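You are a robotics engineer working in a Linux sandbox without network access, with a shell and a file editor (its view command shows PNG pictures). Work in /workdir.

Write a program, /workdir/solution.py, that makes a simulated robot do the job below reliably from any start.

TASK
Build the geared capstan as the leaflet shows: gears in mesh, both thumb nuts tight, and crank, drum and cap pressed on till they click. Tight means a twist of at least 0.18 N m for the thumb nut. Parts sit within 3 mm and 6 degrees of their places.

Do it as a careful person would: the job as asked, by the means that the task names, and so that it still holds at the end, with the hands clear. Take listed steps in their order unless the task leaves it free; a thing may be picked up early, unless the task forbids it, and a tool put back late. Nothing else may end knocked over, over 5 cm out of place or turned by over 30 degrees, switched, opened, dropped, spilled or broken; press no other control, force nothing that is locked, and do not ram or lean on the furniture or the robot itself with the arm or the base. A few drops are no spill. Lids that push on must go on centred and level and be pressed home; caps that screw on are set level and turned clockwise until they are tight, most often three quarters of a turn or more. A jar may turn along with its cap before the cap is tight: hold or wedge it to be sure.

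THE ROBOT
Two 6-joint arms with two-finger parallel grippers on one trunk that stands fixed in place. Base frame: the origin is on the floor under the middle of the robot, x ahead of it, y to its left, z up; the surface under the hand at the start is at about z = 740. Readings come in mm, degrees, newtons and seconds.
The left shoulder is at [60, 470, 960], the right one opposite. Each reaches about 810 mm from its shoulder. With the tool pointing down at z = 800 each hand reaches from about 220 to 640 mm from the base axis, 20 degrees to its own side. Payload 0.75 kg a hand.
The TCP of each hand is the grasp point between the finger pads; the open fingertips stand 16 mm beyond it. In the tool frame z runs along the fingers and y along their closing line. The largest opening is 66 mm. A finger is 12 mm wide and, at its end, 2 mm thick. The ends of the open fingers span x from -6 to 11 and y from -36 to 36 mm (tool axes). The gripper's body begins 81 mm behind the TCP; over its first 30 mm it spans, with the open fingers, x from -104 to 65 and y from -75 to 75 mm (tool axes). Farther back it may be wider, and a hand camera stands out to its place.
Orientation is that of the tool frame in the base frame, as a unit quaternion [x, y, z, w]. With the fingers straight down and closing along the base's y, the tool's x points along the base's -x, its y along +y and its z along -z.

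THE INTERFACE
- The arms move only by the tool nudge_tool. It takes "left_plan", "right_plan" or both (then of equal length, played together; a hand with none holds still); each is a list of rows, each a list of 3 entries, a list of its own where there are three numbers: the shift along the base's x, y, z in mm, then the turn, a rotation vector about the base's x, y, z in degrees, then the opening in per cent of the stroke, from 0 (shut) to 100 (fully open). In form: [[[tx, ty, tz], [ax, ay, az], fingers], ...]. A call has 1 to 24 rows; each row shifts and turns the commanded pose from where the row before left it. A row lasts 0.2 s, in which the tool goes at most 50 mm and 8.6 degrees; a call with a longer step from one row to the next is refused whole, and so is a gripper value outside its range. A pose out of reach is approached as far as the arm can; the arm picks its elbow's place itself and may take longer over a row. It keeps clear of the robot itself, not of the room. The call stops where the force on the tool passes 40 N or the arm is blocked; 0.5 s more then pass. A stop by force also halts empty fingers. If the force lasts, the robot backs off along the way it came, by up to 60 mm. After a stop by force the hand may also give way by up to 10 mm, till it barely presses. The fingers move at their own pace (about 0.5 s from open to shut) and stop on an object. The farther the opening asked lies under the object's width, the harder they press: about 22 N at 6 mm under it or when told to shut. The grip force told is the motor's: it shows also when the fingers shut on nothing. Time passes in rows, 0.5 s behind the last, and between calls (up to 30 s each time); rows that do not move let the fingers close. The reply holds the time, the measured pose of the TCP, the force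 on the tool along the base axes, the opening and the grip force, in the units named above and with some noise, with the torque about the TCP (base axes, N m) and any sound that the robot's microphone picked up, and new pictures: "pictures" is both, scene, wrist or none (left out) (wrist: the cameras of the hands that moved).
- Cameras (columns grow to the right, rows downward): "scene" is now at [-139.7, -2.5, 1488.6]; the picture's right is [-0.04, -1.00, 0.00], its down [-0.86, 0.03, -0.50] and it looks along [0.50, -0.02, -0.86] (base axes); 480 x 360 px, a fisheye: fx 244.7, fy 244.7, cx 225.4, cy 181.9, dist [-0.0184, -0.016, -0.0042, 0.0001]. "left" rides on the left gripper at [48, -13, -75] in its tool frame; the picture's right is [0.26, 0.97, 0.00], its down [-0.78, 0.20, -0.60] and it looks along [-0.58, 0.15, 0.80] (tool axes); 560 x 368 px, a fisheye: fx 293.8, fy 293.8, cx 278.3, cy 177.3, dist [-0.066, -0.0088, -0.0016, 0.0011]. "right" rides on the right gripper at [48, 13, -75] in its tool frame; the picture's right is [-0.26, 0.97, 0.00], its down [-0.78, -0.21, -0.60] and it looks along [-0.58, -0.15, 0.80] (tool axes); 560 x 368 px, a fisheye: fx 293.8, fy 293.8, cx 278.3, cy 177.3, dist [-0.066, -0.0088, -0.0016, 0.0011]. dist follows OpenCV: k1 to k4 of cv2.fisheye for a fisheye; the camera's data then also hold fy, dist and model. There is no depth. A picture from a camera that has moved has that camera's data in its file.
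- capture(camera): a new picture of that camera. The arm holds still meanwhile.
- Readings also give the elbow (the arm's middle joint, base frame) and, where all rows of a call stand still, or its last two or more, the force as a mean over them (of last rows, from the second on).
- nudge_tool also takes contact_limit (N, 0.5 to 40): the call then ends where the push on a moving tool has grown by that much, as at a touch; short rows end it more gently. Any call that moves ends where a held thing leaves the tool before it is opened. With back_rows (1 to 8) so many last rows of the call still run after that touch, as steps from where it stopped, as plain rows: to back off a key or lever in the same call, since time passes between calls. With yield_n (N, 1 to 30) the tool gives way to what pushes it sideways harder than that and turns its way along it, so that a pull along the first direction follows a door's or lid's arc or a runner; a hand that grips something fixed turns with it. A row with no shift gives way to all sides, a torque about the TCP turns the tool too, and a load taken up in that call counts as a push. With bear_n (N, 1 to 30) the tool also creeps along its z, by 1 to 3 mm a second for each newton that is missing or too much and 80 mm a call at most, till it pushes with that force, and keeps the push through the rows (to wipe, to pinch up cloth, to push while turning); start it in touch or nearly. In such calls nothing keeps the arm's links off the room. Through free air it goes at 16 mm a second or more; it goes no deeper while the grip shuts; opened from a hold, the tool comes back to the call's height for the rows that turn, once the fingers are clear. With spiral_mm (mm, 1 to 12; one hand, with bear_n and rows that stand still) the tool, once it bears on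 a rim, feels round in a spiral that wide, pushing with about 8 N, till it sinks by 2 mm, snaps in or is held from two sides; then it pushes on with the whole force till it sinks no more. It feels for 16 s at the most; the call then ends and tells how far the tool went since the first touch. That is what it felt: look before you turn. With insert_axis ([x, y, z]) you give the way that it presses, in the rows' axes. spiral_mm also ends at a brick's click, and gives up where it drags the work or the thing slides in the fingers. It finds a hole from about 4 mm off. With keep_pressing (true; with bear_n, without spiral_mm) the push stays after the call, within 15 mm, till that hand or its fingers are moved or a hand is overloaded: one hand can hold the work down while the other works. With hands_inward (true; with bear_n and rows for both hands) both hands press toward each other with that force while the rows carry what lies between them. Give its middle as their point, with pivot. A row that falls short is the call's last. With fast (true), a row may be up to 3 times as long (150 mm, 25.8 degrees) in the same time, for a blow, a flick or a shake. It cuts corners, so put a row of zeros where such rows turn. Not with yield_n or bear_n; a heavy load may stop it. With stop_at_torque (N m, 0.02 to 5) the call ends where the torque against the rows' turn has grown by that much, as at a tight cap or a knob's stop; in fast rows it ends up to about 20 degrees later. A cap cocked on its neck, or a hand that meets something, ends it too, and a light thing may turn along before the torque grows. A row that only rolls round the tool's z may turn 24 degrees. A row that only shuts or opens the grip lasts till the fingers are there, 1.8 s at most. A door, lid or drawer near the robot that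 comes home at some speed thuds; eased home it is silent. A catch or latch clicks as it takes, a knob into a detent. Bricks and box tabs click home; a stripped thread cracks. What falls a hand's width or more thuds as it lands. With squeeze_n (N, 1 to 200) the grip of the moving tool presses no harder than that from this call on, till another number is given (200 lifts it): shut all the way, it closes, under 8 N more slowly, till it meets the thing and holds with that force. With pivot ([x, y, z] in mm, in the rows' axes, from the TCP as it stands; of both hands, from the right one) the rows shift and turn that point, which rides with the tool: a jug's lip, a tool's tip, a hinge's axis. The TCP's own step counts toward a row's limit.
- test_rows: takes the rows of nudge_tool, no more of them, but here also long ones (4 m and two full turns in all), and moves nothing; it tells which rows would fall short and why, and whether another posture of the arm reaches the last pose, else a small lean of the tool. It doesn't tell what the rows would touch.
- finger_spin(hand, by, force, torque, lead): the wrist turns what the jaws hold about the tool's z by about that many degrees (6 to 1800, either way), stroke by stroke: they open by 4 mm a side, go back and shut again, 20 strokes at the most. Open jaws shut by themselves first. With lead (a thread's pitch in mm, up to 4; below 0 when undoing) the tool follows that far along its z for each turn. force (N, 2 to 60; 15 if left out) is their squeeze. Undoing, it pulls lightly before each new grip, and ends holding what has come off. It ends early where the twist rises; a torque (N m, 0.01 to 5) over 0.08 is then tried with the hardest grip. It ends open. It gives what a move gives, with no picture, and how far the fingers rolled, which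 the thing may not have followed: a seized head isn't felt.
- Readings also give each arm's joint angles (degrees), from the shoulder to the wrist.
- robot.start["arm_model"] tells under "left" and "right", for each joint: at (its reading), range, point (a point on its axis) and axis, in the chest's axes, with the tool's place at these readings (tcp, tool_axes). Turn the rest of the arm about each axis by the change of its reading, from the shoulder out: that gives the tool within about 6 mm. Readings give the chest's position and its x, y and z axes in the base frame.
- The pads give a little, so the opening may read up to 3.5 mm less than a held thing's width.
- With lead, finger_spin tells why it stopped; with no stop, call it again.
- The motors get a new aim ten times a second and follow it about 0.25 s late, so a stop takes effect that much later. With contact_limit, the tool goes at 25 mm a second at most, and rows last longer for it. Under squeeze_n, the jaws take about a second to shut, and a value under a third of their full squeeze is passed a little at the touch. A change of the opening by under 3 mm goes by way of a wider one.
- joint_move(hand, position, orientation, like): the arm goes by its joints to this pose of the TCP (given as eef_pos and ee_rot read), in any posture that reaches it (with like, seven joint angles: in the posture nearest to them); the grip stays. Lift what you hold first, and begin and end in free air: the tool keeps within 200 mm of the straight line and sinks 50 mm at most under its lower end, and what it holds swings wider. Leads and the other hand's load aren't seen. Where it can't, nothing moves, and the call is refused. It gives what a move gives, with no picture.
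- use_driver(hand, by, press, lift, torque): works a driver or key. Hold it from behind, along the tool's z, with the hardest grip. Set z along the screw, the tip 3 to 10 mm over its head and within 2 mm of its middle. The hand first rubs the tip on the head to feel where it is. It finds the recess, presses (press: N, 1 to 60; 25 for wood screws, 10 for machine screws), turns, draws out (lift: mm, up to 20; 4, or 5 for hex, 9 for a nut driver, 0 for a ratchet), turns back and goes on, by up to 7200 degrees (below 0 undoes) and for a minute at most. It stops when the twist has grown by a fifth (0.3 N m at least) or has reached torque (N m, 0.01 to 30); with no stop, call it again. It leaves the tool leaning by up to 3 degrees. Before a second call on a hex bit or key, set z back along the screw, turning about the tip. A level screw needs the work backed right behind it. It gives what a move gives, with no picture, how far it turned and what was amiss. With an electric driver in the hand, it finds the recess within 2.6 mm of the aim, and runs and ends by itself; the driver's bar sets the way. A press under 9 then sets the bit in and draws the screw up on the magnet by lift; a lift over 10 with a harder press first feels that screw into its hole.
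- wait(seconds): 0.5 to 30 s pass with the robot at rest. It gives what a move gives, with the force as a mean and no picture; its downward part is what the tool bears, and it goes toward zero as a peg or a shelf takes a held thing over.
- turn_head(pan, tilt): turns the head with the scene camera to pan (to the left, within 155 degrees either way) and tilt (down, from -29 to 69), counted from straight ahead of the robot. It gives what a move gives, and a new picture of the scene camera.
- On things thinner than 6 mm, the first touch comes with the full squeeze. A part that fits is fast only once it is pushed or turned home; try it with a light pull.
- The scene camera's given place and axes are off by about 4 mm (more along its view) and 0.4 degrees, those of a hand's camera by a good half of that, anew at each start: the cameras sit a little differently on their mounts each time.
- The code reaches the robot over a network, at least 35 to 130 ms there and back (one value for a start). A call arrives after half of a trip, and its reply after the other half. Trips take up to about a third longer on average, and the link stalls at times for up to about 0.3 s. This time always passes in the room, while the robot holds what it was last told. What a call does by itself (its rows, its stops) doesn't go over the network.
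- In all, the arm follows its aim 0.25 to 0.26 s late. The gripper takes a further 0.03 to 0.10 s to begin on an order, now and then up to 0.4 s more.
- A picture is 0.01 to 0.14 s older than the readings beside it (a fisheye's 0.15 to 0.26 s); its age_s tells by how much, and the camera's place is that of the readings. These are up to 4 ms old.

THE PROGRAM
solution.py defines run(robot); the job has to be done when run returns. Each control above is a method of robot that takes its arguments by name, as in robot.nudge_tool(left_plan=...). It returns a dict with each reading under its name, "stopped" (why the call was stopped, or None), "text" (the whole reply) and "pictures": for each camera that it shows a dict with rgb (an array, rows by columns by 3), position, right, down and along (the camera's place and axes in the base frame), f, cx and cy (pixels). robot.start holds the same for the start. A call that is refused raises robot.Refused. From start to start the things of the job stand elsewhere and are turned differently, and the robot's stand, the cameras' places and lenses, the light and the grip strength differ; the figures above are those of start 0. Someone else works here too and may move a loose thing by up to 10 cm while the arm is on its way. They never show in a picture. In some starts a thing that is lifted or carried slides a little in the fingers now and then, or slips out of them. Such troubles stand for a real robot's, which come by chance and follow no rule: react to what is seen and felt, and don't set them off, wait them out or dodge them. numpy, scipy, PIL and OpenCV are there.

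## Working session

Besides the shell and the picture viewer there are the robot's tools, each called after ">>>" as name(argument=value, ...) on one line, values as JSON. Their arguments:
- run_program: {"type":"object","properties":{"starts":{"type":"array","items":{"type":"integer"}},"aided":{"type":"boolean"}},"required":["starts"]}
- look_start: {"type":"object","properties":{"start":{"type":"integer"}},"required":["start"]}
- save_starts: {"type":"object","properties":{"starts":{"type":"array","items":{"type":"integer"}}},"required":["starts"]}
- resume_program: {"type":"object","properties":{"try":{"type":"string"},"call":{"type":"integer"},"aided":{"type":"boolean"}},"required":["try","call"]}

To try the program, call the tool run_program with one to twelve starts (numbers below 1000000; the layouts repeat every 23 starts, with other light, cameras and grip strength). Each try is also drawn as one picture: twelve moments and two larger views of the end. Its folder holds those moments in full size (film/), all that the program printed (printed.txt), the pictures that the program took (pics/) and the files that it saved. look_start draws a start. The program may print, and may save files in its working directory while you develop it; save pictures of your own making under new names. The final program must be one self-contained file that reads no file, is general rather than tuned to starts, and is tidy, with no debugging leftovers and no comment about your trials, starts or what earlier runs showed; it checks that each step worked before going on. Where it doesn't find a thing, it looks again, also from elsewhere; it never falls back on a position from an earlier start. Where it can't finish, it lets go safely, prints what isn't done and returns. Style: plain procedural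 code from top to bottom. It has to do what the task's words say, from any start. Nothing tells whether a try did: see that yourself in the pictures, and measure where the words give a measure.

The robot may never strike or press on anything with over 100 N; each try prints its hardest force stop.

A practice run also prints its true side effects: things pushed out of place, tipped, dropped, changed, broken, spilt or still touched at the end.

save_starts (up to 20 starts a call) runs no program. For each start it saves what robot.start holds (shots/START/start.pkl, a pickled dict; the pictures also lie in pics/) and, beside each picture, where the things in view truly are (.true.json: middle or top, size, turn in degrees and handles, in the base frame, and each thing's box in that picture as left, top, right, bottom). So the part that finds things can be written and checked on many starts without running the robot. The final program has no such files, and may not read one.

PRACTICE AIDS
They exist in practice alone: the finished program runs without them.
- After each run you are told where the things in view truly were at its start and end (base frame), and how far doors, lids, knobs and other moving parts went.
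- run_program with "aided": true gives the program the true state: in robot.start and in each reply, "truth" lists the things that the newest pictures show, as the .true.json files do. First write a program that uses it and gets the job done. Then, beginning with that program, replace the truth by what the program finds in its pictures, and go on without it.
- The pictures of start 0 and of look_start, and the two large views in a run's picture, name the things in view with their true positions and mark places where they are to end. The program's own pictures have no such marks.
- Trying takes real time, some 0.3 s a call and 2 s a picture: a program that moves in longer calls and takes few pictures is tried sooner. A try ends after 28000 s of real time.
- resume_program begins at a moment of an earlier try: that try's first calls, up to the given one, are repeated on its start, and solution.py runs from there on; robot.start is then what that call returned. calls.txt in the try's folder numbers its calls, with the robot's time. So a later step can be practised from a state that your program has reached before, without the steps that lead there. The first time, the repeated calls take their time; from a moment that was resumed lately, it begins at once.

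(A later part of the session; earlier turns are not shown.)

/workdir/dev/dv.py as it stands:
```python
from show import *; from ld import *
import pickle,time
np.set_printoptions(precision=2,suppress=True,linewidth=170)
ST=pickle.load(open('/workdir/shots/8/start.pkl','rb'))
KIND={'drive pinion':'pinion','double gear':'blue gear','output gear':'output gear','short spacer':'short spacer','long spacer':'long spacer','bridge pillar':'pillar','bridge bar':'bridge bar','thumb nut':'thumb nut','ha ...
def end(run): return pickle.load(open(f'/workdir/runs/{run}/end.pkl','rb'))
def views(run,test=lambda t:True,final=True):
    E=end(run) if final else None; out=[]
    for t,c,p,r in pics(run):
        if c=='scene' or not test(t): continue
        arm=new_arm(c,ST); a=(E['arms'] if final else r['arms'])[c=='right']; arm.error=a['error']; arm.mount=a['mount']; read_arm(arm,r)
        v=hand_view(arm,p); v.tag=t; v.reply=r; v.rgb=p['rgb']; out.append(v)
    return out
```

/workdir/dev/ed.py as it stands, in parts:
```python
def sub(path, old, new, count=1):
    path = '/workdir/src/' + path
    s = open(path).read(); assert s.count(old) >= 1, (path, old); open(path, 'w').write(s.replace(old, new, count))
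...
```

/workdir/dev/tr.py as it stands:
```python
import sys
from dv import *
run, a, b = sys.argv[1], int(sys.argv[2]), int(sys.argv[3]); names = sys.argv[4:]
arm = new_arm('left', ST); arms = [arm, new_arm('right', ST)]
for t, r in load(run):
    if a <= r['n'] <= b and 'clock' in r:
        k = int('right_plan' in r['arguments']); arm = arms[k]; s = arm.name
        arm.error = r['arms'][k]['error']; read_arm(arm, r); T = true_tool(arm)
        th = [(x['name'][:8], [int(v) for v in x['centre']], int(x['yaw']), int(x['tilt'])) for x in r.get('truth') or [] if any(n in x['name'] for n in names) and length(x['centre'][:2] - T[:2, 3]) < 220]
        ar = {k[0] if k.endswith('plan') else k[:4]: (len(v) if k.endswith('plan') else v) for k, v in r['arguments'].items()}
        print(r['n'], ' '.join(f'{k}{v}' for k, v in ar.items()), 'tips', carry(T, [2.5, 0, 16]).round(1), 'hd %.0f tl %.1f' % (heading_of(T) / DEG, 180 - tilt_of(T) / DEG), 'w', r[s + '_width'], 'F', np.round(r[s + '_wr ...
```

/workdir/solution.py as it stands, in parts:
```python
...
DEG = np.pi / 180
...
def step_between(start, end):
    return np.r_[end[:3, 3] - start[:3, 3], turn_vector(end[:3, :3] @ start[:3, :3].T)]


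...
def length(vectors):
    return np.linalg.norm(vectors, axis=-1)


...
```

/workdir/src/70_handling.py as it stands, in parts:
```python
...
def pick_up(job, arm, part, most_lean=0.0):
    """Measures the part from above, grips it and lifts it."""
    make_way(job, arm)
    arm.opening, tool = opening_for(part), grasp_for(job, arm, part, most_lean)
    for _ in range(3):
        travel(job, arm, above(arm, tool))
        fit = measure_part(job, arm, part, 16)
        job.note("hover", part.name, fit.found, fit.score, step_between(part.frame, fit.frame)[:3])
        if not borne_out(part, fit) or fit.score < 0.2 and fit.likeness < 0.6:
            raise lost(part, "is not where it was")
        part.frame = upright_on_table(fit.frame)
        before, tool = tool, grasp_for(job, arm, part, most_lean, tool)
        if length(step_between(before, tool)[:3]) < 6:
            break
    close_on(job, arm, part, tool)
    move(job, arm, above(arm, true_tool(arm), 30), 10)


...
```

```bash
cd /workdir; grep -n -B3 -A3 "touch down\|SETBACK\|!!" runs/054_start1386/notes.txt | cut -c1-200; cd dev; python3 tr.py 054_start1386 210 240 output | cut -c1-150
```

```text
1-[210] ===== output gear 
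2-[210] checkpoint
3-[213] hover output gear 0.83 0.81 [ 1.06 -2.53  0.39]
4:[216] touch down 3.39 9.2
5-[221] at grasp output gear 0.83 0.73 [-1.77 -1.72  0.6 ] [-0.53  0.3   5.22  0.08  0.32 -0.3 ]
6-[222] width 14.4
7-[223] way output gear 3 8.0 [82, 123, 120, 121, 125, 59]
8:[224] !! [] stopped in row 16 (right hand): the held thing left the tool; the commanded pose is now the measured one
9:[224] SETBACK the output gear has slipped out of the fingers
10-[229] plate 0.97 0.92 728.09 [-0.1   0.41  0.37  0.12  0.08  0.15]
11-[229] views 159 [('left', array([315., 171., 910.])), ('left', array([401., 180., 910.])), ('left', array([348., 119., 910.])), ('left', array([302., -28., 910.]))]
12-[237] is drum 0.71 [452.76 -23.09]
--
82-[358] at grasp thumb nut 0.68 0.24 [ 0.2   0.09 -0.03] [ 0.61 -1.1   1.73 -0.15 -0.43 -0.11]
83-[359] width 24.8
84-[360] way thumb nut 3 1.6 [64, 125, 99, 87, 89, 106, 106, 47]
85:[361] !! [] stopped in row 19 (left hand): the held thing left the tool; the commanded pose is now the measured one
86:[361] SETBACK the thumb nut has slipped out of the fingers
87-[365] plate 1.0 0.94 550.62 [-0.59  0.55  0.66  0.23  0.23  0.08]
88-[365] views 115 [('left', array([315., 171., 910.])), ('left', array([302.,  30., 910.])), ('left', array([420.,  81., 910.])), ('right', array([367., -29., 928.]))]
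89-[375] is drum 0.69 [452.62 -23.26]
--
148-[530] checkpoint
149-[533] rests thumb nut 0.91 0.84 [('upturned nut', 0.46, 0.44), ('nut on edge', 0.33, 0.1)]
150-[533] hover thumb nut 0.91 0.84 [-0.6  -3.93 -0.66]
151:[536] touch down 2.05 7.4
152-[542] at grasp thumb nut 0.63 0.1 [-1.62 -9.38 -0.93] [ 0.6   2.08  5.11  0.34 -0.34 -0.14]
153:[544] touch down 2.95 8.0
154-[550] at grasp thumb nut 0.59 0.09 [ 0.04 -0.96 -0.13] [ 0.78 -0.06  5.7  -0.07 -0.03 -0.11]
155-[551] width 24.0
156-[552] way thumb nut 1 3.0 [69, 86, 85, 51]
--
246-[765] checkpoint
247-[769] hover cap 0.66 0.6 [ 4.68 -4.98  0.97]
248-[771] hover cap 0.64 0.57 [1.17 0.63 0.74]
249:[775] touch down 4.78 8.1
250-[780] at grasp cap 0.36 0.04 [-3.71 -1.5  -0.19] [ 0.01 -0.47  7.07 -0.08 -0.07 -0.3 ]
251:[782] touch down 5.07 7.4
252-[789] at grasp cap 0.33 0.04 [0.85 0.41 0.13] [-0.72  0.24  5.63  0.01  0.03 -0.18]
253-[790] width 20.8
254-[791] way cap 2 8.0 [67, 98, 80, 70, 73, 88, 86]
211 l20 tips [ 268.7  441.1 1014.3] hd -0 tl 0.4 w 38.8 F [ 7 -1  3] 
212 r23 tips [ 590.7 -136.5  797.3] hd 71 tl 26.3 w 36.0 F [-4 -3  3] ('output g', [586, -147, 755], 128, 0) 
213 r1 pictwrist tips [ 589.2 -136.9  795.3] hd 71 tl 26.0 w 36.0 F [-6 -3  2] ('output g', [586, -147, 755], 128, 0) 
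214 r1 tips [ 589.8 -138.8  777.9] hd 70 tl 26.1 w 36.0 F [2 3 3] ('output g', [586, -147, 755], 128, 0) 
215 r3 tips [ 589.1 -139.   757. ] hd 70 tl 26.5 w 36.0 F [-4 -2  6] ('output g', [586, -147, 755], 127, 0) 
216 r1 tips [ 589.6 -139.   756.9] hd 70 tl 26.4 w 36.4 F [-12  -6   9] ('output g', [586, -147, 755], 128, 0) 
217 r1 tips [ 589.4 -138.9  757.3] hd 70 tl 26.4 w 36.0 F [15  9 -4] ('output g', [586, -147, 755], 128, 0) 
218 r1 tips [ 587.1 -140.8  757.4] hd 70 tl 26.1 w 36.0 F [15  9 -4] ('output g', [584, -148, 755], 128, 0) 
219 r1 tips [ 589.9 -141.1  759.1] hd 70 tl 26.4 w 36.0 F [ 0  0 -5] ('output g', [584, -148, 755], 127, 0) 
220 r1 tips [ 588.4 -140.8  758.8] hd 70 tl 26.0 w 36.0 F [-12  -6   3] ('output g', [584, -148, 755], 127, 0) 
221 r1 pictwrist tips [ 587.9 -140.1  758.7] hd 70 tl 26.0 w 36.0 F [-10  -4   3] ('output g', [584, -148, 755], 127, 0) 
222 r2 tips [ 588.8 -139.9  758.7] hd 70 tl 26.1 w 14.4 F [ 0 -1  3] ('output g', [588, -150, 756], 128, 0) 
223 r4 tips [ 587.3 -140.   785.2] hd 70 tl 25.6 w 14.4 F [ 0 -1 -5] ('output g', [587, -151, 782], 128, 0) 
224 r16 tips [399.7  51.2 784.2] hd 45 tl 24.8 w 0.0 F [ 0  0 -6] ('output g', [327, -25, 755], 103, 0) stopped in row 16 (right hand)
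225 r2 tips [400.   51.4 786. ] hd 45 tl 24.9 w 45.2 F [ 0 -1 -5] ('output g', [327, -25, 755], 103, 0) 
226 r8 tips [400.3  55.9 855.5] hd 46 tl 25.8 w 45.2 F [ 0  0 -7] ('output g', [327, -25, 755], 103, 0) 
227 r20 tips [ 268.4 -437.8 1023.9] hd 0 tl 1.2 w 45.2 F [6 3 2] 
228 l18 tips [496.9 205.7 874.6] hd 1 tl 0.1 w 65.6 F [-9  7  0] 
229 l1 pictwrist tips [497.  205.6 874.6] hd 1 tl 0.3 w 65.6 F [-10   6   0] 
230 l16 tips [400.9 183.  892.5] hd -105 tl 0.6 w 65.6 F [10 -9 -1] ('output g', [327, -25, 755], 103, 0) 
231 l1 pictwrist tips [400.8 183.  892.4] hd -105 tl 0.6 w 65.6 F [10 -8 -1] ('output g', [327, -25, 755], 103, 0) 
232 l5 tips [348.1 121.9 893.6] hd -114 tl 0.6 w 65.6 F [-7  9 -2] ('output g', [327, -25, 755], 103, 0) 
233 l1 pictwrist tips [348.2 121.7 893.7] hd -114 tl 0.6 w 65.6 F [-7  8 -1] ('output g', [327, -25, 755], 103, 0) 
234 l9 tips [314.  173.4 894. ] hd -65 tl 0.5 w 65.6 F [  7 -10  -1] ('output g', [327, -25, 755], 103, 0) 
235 l1 pictwrist tips [314.  173.5 894. ] hd -65 tl 0.5 w 65.6 F [ 6 -7  0] ('output g', [327, -25, 755], 103, 0) 
236 l12 tips [298.3 -27.1 894.8] hd -31 tl 0.1 w 65.6 F [-8 18 -1] ('output g', [327, -25, 755], 103, 0) 
237 l1 pictwrist tips [298.4 -27.3 894.8] hd -31 tl 0.1 w 65.6 F [-8 18 -3] ('output g', [327, -25, 755], 103, 0) 
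238 l5 tips [330.7 -16.8 792.7] hd -20 tl 0.1 w 35.6 F [ 1 -2  4] ('output g', [327, -25, 755], 103, 0) 
239 l1 pictwrist tips [330.5 -16.7 791.5] hd -20 tl 0.1 w 35.6 F [-2  2  3] ('output g', [327, -25, 755], 103, 0) 
240 l1 tips [324.4 -23.1 772.8] hd -20 tl 0.3 w 35.6 F [-8 16  3] ('output g', [327, -25, 755], 103, 0) 
```

```bash
cd /workdir/dev; python3 tr.py 054_start1386 532 556 'thumb nut' | cut -c1-150;  python3 tr.py 054_start1386 769 795 'drum cap' | cut -c1-150; python3 tr.py 054_start1386 352 362 'thumb nut' | cut -c1-150
```

```text
532 r22 tips [ 433.2 -194.3  785.9] hd 91 tl 0.3 w 46.0 F [1 1 3] ('thumb nu', [425, -202, 747], -110, 0) 
533 r1 pictwrist tips [ 433.2 -194.3  785.4] hd 91 tl 0.4 w 46.0 F [2 0 2] ('thumb nu', [425, -202, 747], -110, 0) 
534 r19 tips [ 426.  -200.1  765.9] hd -40 tl 36.0 w 46.0 F [-3 -6  4] ('thumb nu', [425, -202, 747], -110, 0) 
535 r3 tips [ 428.2 -198.6  748. ] hd -40 tl 35.9 w 45.6 F [-7 -7  6] ('thumb nu', [425, -202, 747], -110, 0) 
536 r1 tips [ 428.9 -197.9  747.9] hd -40 tl 36.0 w 45.6 F [0 4 7] ('thumb nu', [425, -202, 747], -110, 0) 
537 r1 tips [ 426.2 -200.7  748.7] hd -40 tl 35.9 w 46.0 F [ 4  5 -6] ('thumb nu', [425, -202, 747], -110, 0) 
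538 r1 tips [ 429.4 -201.1  751.3] hd -40 tl 35.9 w 46.0 F [-2 -1 -6] ('thumb nu', [425, -202, 747], -110, 0) 
539 r1 tips [ 429.7 -200.8  750.5] hd -40 tl 35.8 w 46.0 F [2 1 3] ('thumb nu', [425, -202, 747], -110, 0) 
540 r1 tips [ 427.2 -202.7  748.5] hd -40 tl 35.9 w 46.0 F [1 1 4] ('thumb nu', [425, -202, 747], -110, 0) 
541 r1 tips [ 428.5 -198.9  750.6] hd -40 tl 35.9 w 46.0 F [-1 -4 -2] ('thumb nu', [425, -202, 747], -110, 0) 
542 r1 pictwrist tips [ 428.8 -198.5  751. ] hd -40 tl 36.0 w 46.0 F [-2 -3 -3] ('thumb nu', [425, -202, 747], -110, 0) 
543 r2 tips [ 426.3 -202.   747.7] hd -39 tl 35.9 w 45.6 F [ 5 10  0] ('thumb nu', [425, -202, 747], -110, 0) 
544 r1 tips [ 425.7 -202.9  747.9] hd -39 tl 36.2 w 45.2 F [1 5 8] ('thumb nu', [425, -202, 747], -110, 0) 
545 r1 tips [ 423.5 -209.3  748.6] hd -40 tl 36.0 w 46.0 F [ 2  3 -5] ('thumb nu', [425, -202, 747], -110, 0) 
546 r1 tips [ 427.1 -215.3  748.9] hd -41 tl 36.0 w 46.0 F [ 0  1 -4] ('thumb nu', [425, -202, 747], -110, 0) 
547 r1 tips [ 427.1 -215.2  748.9] hd -41 tl 36.0 w 46.0 F [-1 -4  0] ('thumb nu', [425, -202, 747], -110, 0) 
548 r1 tips [ 424.8 -210.8  748.6] hd -40 tl 35.9 w 46.0 F [-3 -5  4] ('thumb nu', [425, -202, 747], -110, 0) 
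549 r1 tips [ 427.1 -210.3  750.2] hd -40 tl 36.2 w 46.0 F [-3 -2 -5] ('thumb nu', [425, -202, 747], -110, 0) 
550 r1 pictwrist tips [ 427.3 -210.2  750.6] hd -40 tl 36.1 w 46.0 F [-1 -2 -5] ('thumb nu', [425, -202, 747], -110, 0) 
551 r2 tips [ 428.  -210.   750.7] hd -40 tl 36.2 w 24.0 F [2 2 0] ('thumb nu', [423, -203, 747], -113, 2) 
552 r4 tips [ 427.1 -210.9  779.4] hd -40 tl 35.8 w 24.0 F [ 5  7 -6] ('thumb nu', [422, -205, 776], -113, 2) 
553 r10 tips [333.3  -1.9 774.5] hd -15 tl 36.1 w 24.0 F [ -4 -12   3] ('thumb nu', [328, 1, 774], -88, 1) 
554 r1 pictwrist tips [333.4  -1.5 774.6] hd -15 tl 36.1 w 24.0 F [ -4 -12   3] ('thumb nu', [328, 1, 774], -88, 1) 
555 r3 tips [333.5   4.4 755.3] hd -15 tl 35.8 w 24.0 F [1 2 2] ('thumb nu', [328, 7, 755], -88, 4) 
556 r2 tips [332.7   0.3 749.2] hd -15 tl 35.8 w 24.0 F [2 2 3] ('thumb nu', [327, 4, 749], -88, 3) 
769 r1 pictwrist tips [660.  -43.2 788.7] hd 30 tl 48.2 w 42.4 F [-9 -8  4] ('drum cap', [654, -54, 748], -131, 0) 
770 r6 tips [663.1 -53.3 787.9] hd 30 tl 48.0 w 42.4 F [-15 -12   5] ('drum cap', [654, -54, 748], -131, 0) 
771 r1 pictwrist tips [663.6 -52.9 788.1] hd 30 tl 48.2 w 42.4 F [-10  -8   4] ('drum cap', [654, -54, 748], -131, 0) 
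772 r1 tips [661.2 -49.5 764.1] hd 30 tl 50.0 w 42.4 F [3 1 3] ('drum cap', [654, -54, 748], -131, 0) 
773 r2 tips [663.3 -48.  751.2] hd 30 tl 50.5 w 42.4 F [-8 -9  6] ('drum cap', [654, -54, 748], -131, 0) 
774 r1 tips [663.5 -47.8 750.8] hd 30 tl 50.5 w 42.4 F [0 2 5] ('drum cap', [654, -54, 748], -131, 0) 
775 r1 tips [663.6 -47.9 750.8] hd 30 tl 50.7 w 42.4 F [0 0 8] ('drum cap', [654, -54, 748], -131, 0) 
776 r1 tips [661.9 -49.7 751.1] hd 30 tl 49.8 w 42.4 F [10 10 -6] ('drum cap', [654, -54, 748], -131, 0) 
777 r1 tips [661.3 -50.9 751.1] hd 30 tl 49.5 w 42.4 F [ 9  8 -6] ('drum cap', [654, -54, 748], -131, 0) 
778 r1 tips [661.1 -51.2 751.1] hd 30 tl 49.4 w 42.4 F [11 10 -8] ('drum cap', [654, -54, 748], -131, 0) 
779 r1 tips [662.4 -50.8 752.8] hd 30 tl 50.0 w 42.4 F [4 2 0] ('drum cap', [654, -54, 748], -131, 0) 
780 r1 pictwrist tips [662.4 -50.8 752.9] hd 30 tl 50.0 w 42.4 F [-1 -2  0] ('drum cap', [654, -54, 748], -131, 0) 
781 r1 tips [661.7 -51.4 751.3] hd 30 tl 50.6 w 42.4 F [14 12 -7] ('drum cap', [654, -54, 748], -131, 0) 
782 r1 tips [661.9 -51.2 750.9] hd 30 tl 51.0 w 42.0 F [-2 -1  7] ('drum cap', [654, -54, 748], -131, 0) 
783 r1 tips [658.4 -53.3 750.9] hd 30 tl 49.7 w 42.4 F [12 12 -8] ('drum cap', [654, -54, 748], -131, 0) 
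784 r1 tips [658.9 -50.7 756.1] hd 30 tl 50.2 w 42.4 F [-4 -6 -1] ('drum cap', [654, -54, 748], -131, 0) 
785 r1 tips [658.  -51.2 751.2] hd 30 tl 49.8 w 42.4 F [-6 -7  6] ('drum cap', [654, -54, 748], -131, 0) 
786 r1 tips [658.5 -51.9 751.3] hd 30 tl 49.8 w 42.4 F [ 4  1 -4] ('drum cap', [654, -54, 748], -131, 0) 
787 r1 tips [658.  -51.3 751.1] hd 30 tl 49.7 w 42.0 F [11 11 -7] ('drum cap', [654, -54, 748], -131, 0) 
788 r1 tips [658.  -51.3 751.4] hd 30 tl 49.9 w 42.4 F [10 11 -7] ('drum cap', [654, -54, 748], -131, 0) 
789 r1 pictwrist tips [657.9 -51.5 751.3] hd 30 tl 50.0 w 42.4 F [ 9 10 -6] ('drum cap', [654, -54, 748], -131, 0) 
790 r2 tips [657.8 -51.1 751.9] hd 30 tl 50.0 w 20.8 F [ 9 11 -1] ('drum cap', [655, -56, 749], -131, 0) 
791 r4 tips [656.2 -51.7 776.3] hd 30 tl 49.3 w 20.8 F [12 13 -8] ('drum cap', [654, -57, 773], -131, 1) 
792 r21 tips [422.6  61.1 781.1] hd 105 tl 50.2 w 20.8 F [-4 -5  4] ('drum cap', [428, 54, 782], -56, 2) 
793 r1 pictwrist tips [422.6  61.3 780.6] hd 105 tl 50.2 w 20.8 F [-5 -6  4] ('drum cap', [428, 54, 781], -56, 2) 
794 r4 tips [415.7  58.3 750.5] hd 105 tl 49.0 w 20.8 F [-11 -10   5] ('drum cap', [421, 52, 751], -55, 1) 
795 r2 tips [415.3  58.4 747.1] hd 105 tl 49.1 w 20.8 F [ -9 -11   9] ('drum cap', [420, 52, 748], -56, 1) 
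352 l3 tips [592.3 -24.5 744.3] hd -40 tl 47.8 w 46.4 F [-12  14   6] ('thumb nu', [589, -30, 747], 77, 0) 
353 l1 tips [592.4 -26.5 746.9] hd -40 tl 48.1 w 46.4 F [-3  3 -4] ('thumb nu', [589, -30, 747], 77, 0) 
354 l1 pictwrist tips [592.5 -26.8 747.4] hd -40 tl 48.2 w 46.4 F [-3  2 -4] ('thumb nu', [589, -30, 747], 77, 0) 
355 l1 tips [590.9 -24.3 743.9] hd -40 tl 47.8 w 46.4 F [ 15 -16  -8] ('thumb nu', [589, -30, 747], 77, 0) 
356 l1 tips [588.9 -24.2 744.4] hd -40 tl 47.7 w 46.4 F [ 15 -16  -8] ('thumb nu', [589, -30, 747], 77, 0) 
357 l1 tips [589.5 -24.8 746.5] hd -40 tl 48.0 w 46.4 F [ 0 -2 -6] ('thumb nu', [589, -30, 747], 77, 0) 
358 l1 pictwrist tips [590.6 -25.5 748.5] hd -40 tl 48.4 w 46.4 F [ 6 -9 -7] ('thumb nu', [589, -30, 747], 77, 0) 
359 l2 tips [591.5 -25.7 750. ] hd -40 tl 48.7 w 24.8 F [ 12 -12  -1] ('thumb nu', [589, -31, 748], 77, 0) 
360 l4 tips [589.7 -22.7 771.1] hd -40 tl 47.3 w 24.8 F [ 10 -13  -8] ('thumb nu', [588, -27, 770], 77, 1) 
361 l22 tips [429.5  63.6 844.2] hd 25 tl 44.6 w 0.0 F [-5 11  1] ('thumb nu', [459, 27, 747], 121, 0) stopped in row 19 (left hand):
362 l2 tips [430.8  63.2 844.1] hd 25 tl 44.3 w 44.8 F [-6 12  0] ('thumb nu', [459, 27, 747], 121, 0) 
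```

```bash
cd /workdir/dev; python3 - <<'E'
from ed import *
sub('70_handling.py', '''        if length(step_between(before, tool)[:3]) < 6:
''', '''        change = step_between(before, tool)
        if length(change[:3]) < 6 and length(change[3:]) < 25 * DEG:
''')
E
cd ..; cat dev/final.py; python3 dev/final.py; wc solution.py; cp solution.py dev/final_055.py; grep -n "note\|job.log\|tell(\|job.mark\|truth" solution.py
```

```text
"""builds the stripped solution.py from src/"""
import glob, re, ast, builtins, sys
s = ''.join(open(f).read() for f in sorted(glob.glob('/workdir/src/*.py')))
out = []
for line in s.split('\n'):
    t = line.strip()
    if t.startswith(('job.note(', 'job.log(', 'job.mark(', 'tell(')): continue
    out.append(line)
s = '\n'.join(out)
s = re.sub(r'^( +)r = (bear\(.*,)\n    ', r'\1\2\n', s, flags=re.M)
s = re.sub(r'^( +)r = bear', r'\1bear', s, flags=re.M)
s = re.sub(r'\n{4,}', '\n\n\n', s).rstrip('\n') + '\n'
open('/workdir/solution.py', 'w').write(s)
tree = ast.parse(s)
for n, l in enumerate(s.split('\n'), 1):
    if len(l) > 100 or l != l.rstrip(): print('long/space', n, l)
    if re.search(r'truth|note\b.*\(|pickle|open\(', l): print('dev?', n, l)
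loads = [n.id for n in ast.walk(tree) if isinstance(n, ast.Name) and isinstance(n.ctx, ast.Load)]
top = set()
for n in tree.body:
    if isinstance(n, (ast.FunctionDef, ast.ClassDef)): top.add(n.name)
    elif isinstance(n, ast.Assign): top |= {x.id for t in n.targets for x in ast.walk(t) if isinstance(x, ast.Name)}
    elif isinstance(n, (ast.Import, ast.ImportFrom)): top |= {a.asname or a.name for a in n.names}
print('unused', sorted(top - set(loads) - {'run'}))
for f in tree.body:
    if isinstance(f, ast.FunctionDef):
        st = {n.id for n in ast.walk(f) if isinstance(n, ast.Name) and isinstance(n.ctx, ast.Store)} | {a.arg for a in ast.walk(f) if isinstance(a, ast.arg)} | {n.name for n in ast.walk(f) if isinstance(n, (ast.FunctionDef, ast.ExceptHandler)) and n is not f and n.name}
        ld = {n.id for n in ast.walk(f) if isinstance(n, ast.Name) and isinstance(n.ctx, ast.Load)}
        if st - ld - {'_'}: print('unused local', f.name, st - ld - {'_'})
        if ld - st - top - set(dir(builtins)): print('UNDEFINED', f.name, ld - st - top - set(dir(builtins)))
        if st & top: print('shadows', f.name, st & top)
print(len(s.split('\n')), 'lines')
unused []
2148 lines
 2147 12079 94899 solution.py
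2007:    """Looks from above whether the part is on its pin, and notes how it sits there."""
```

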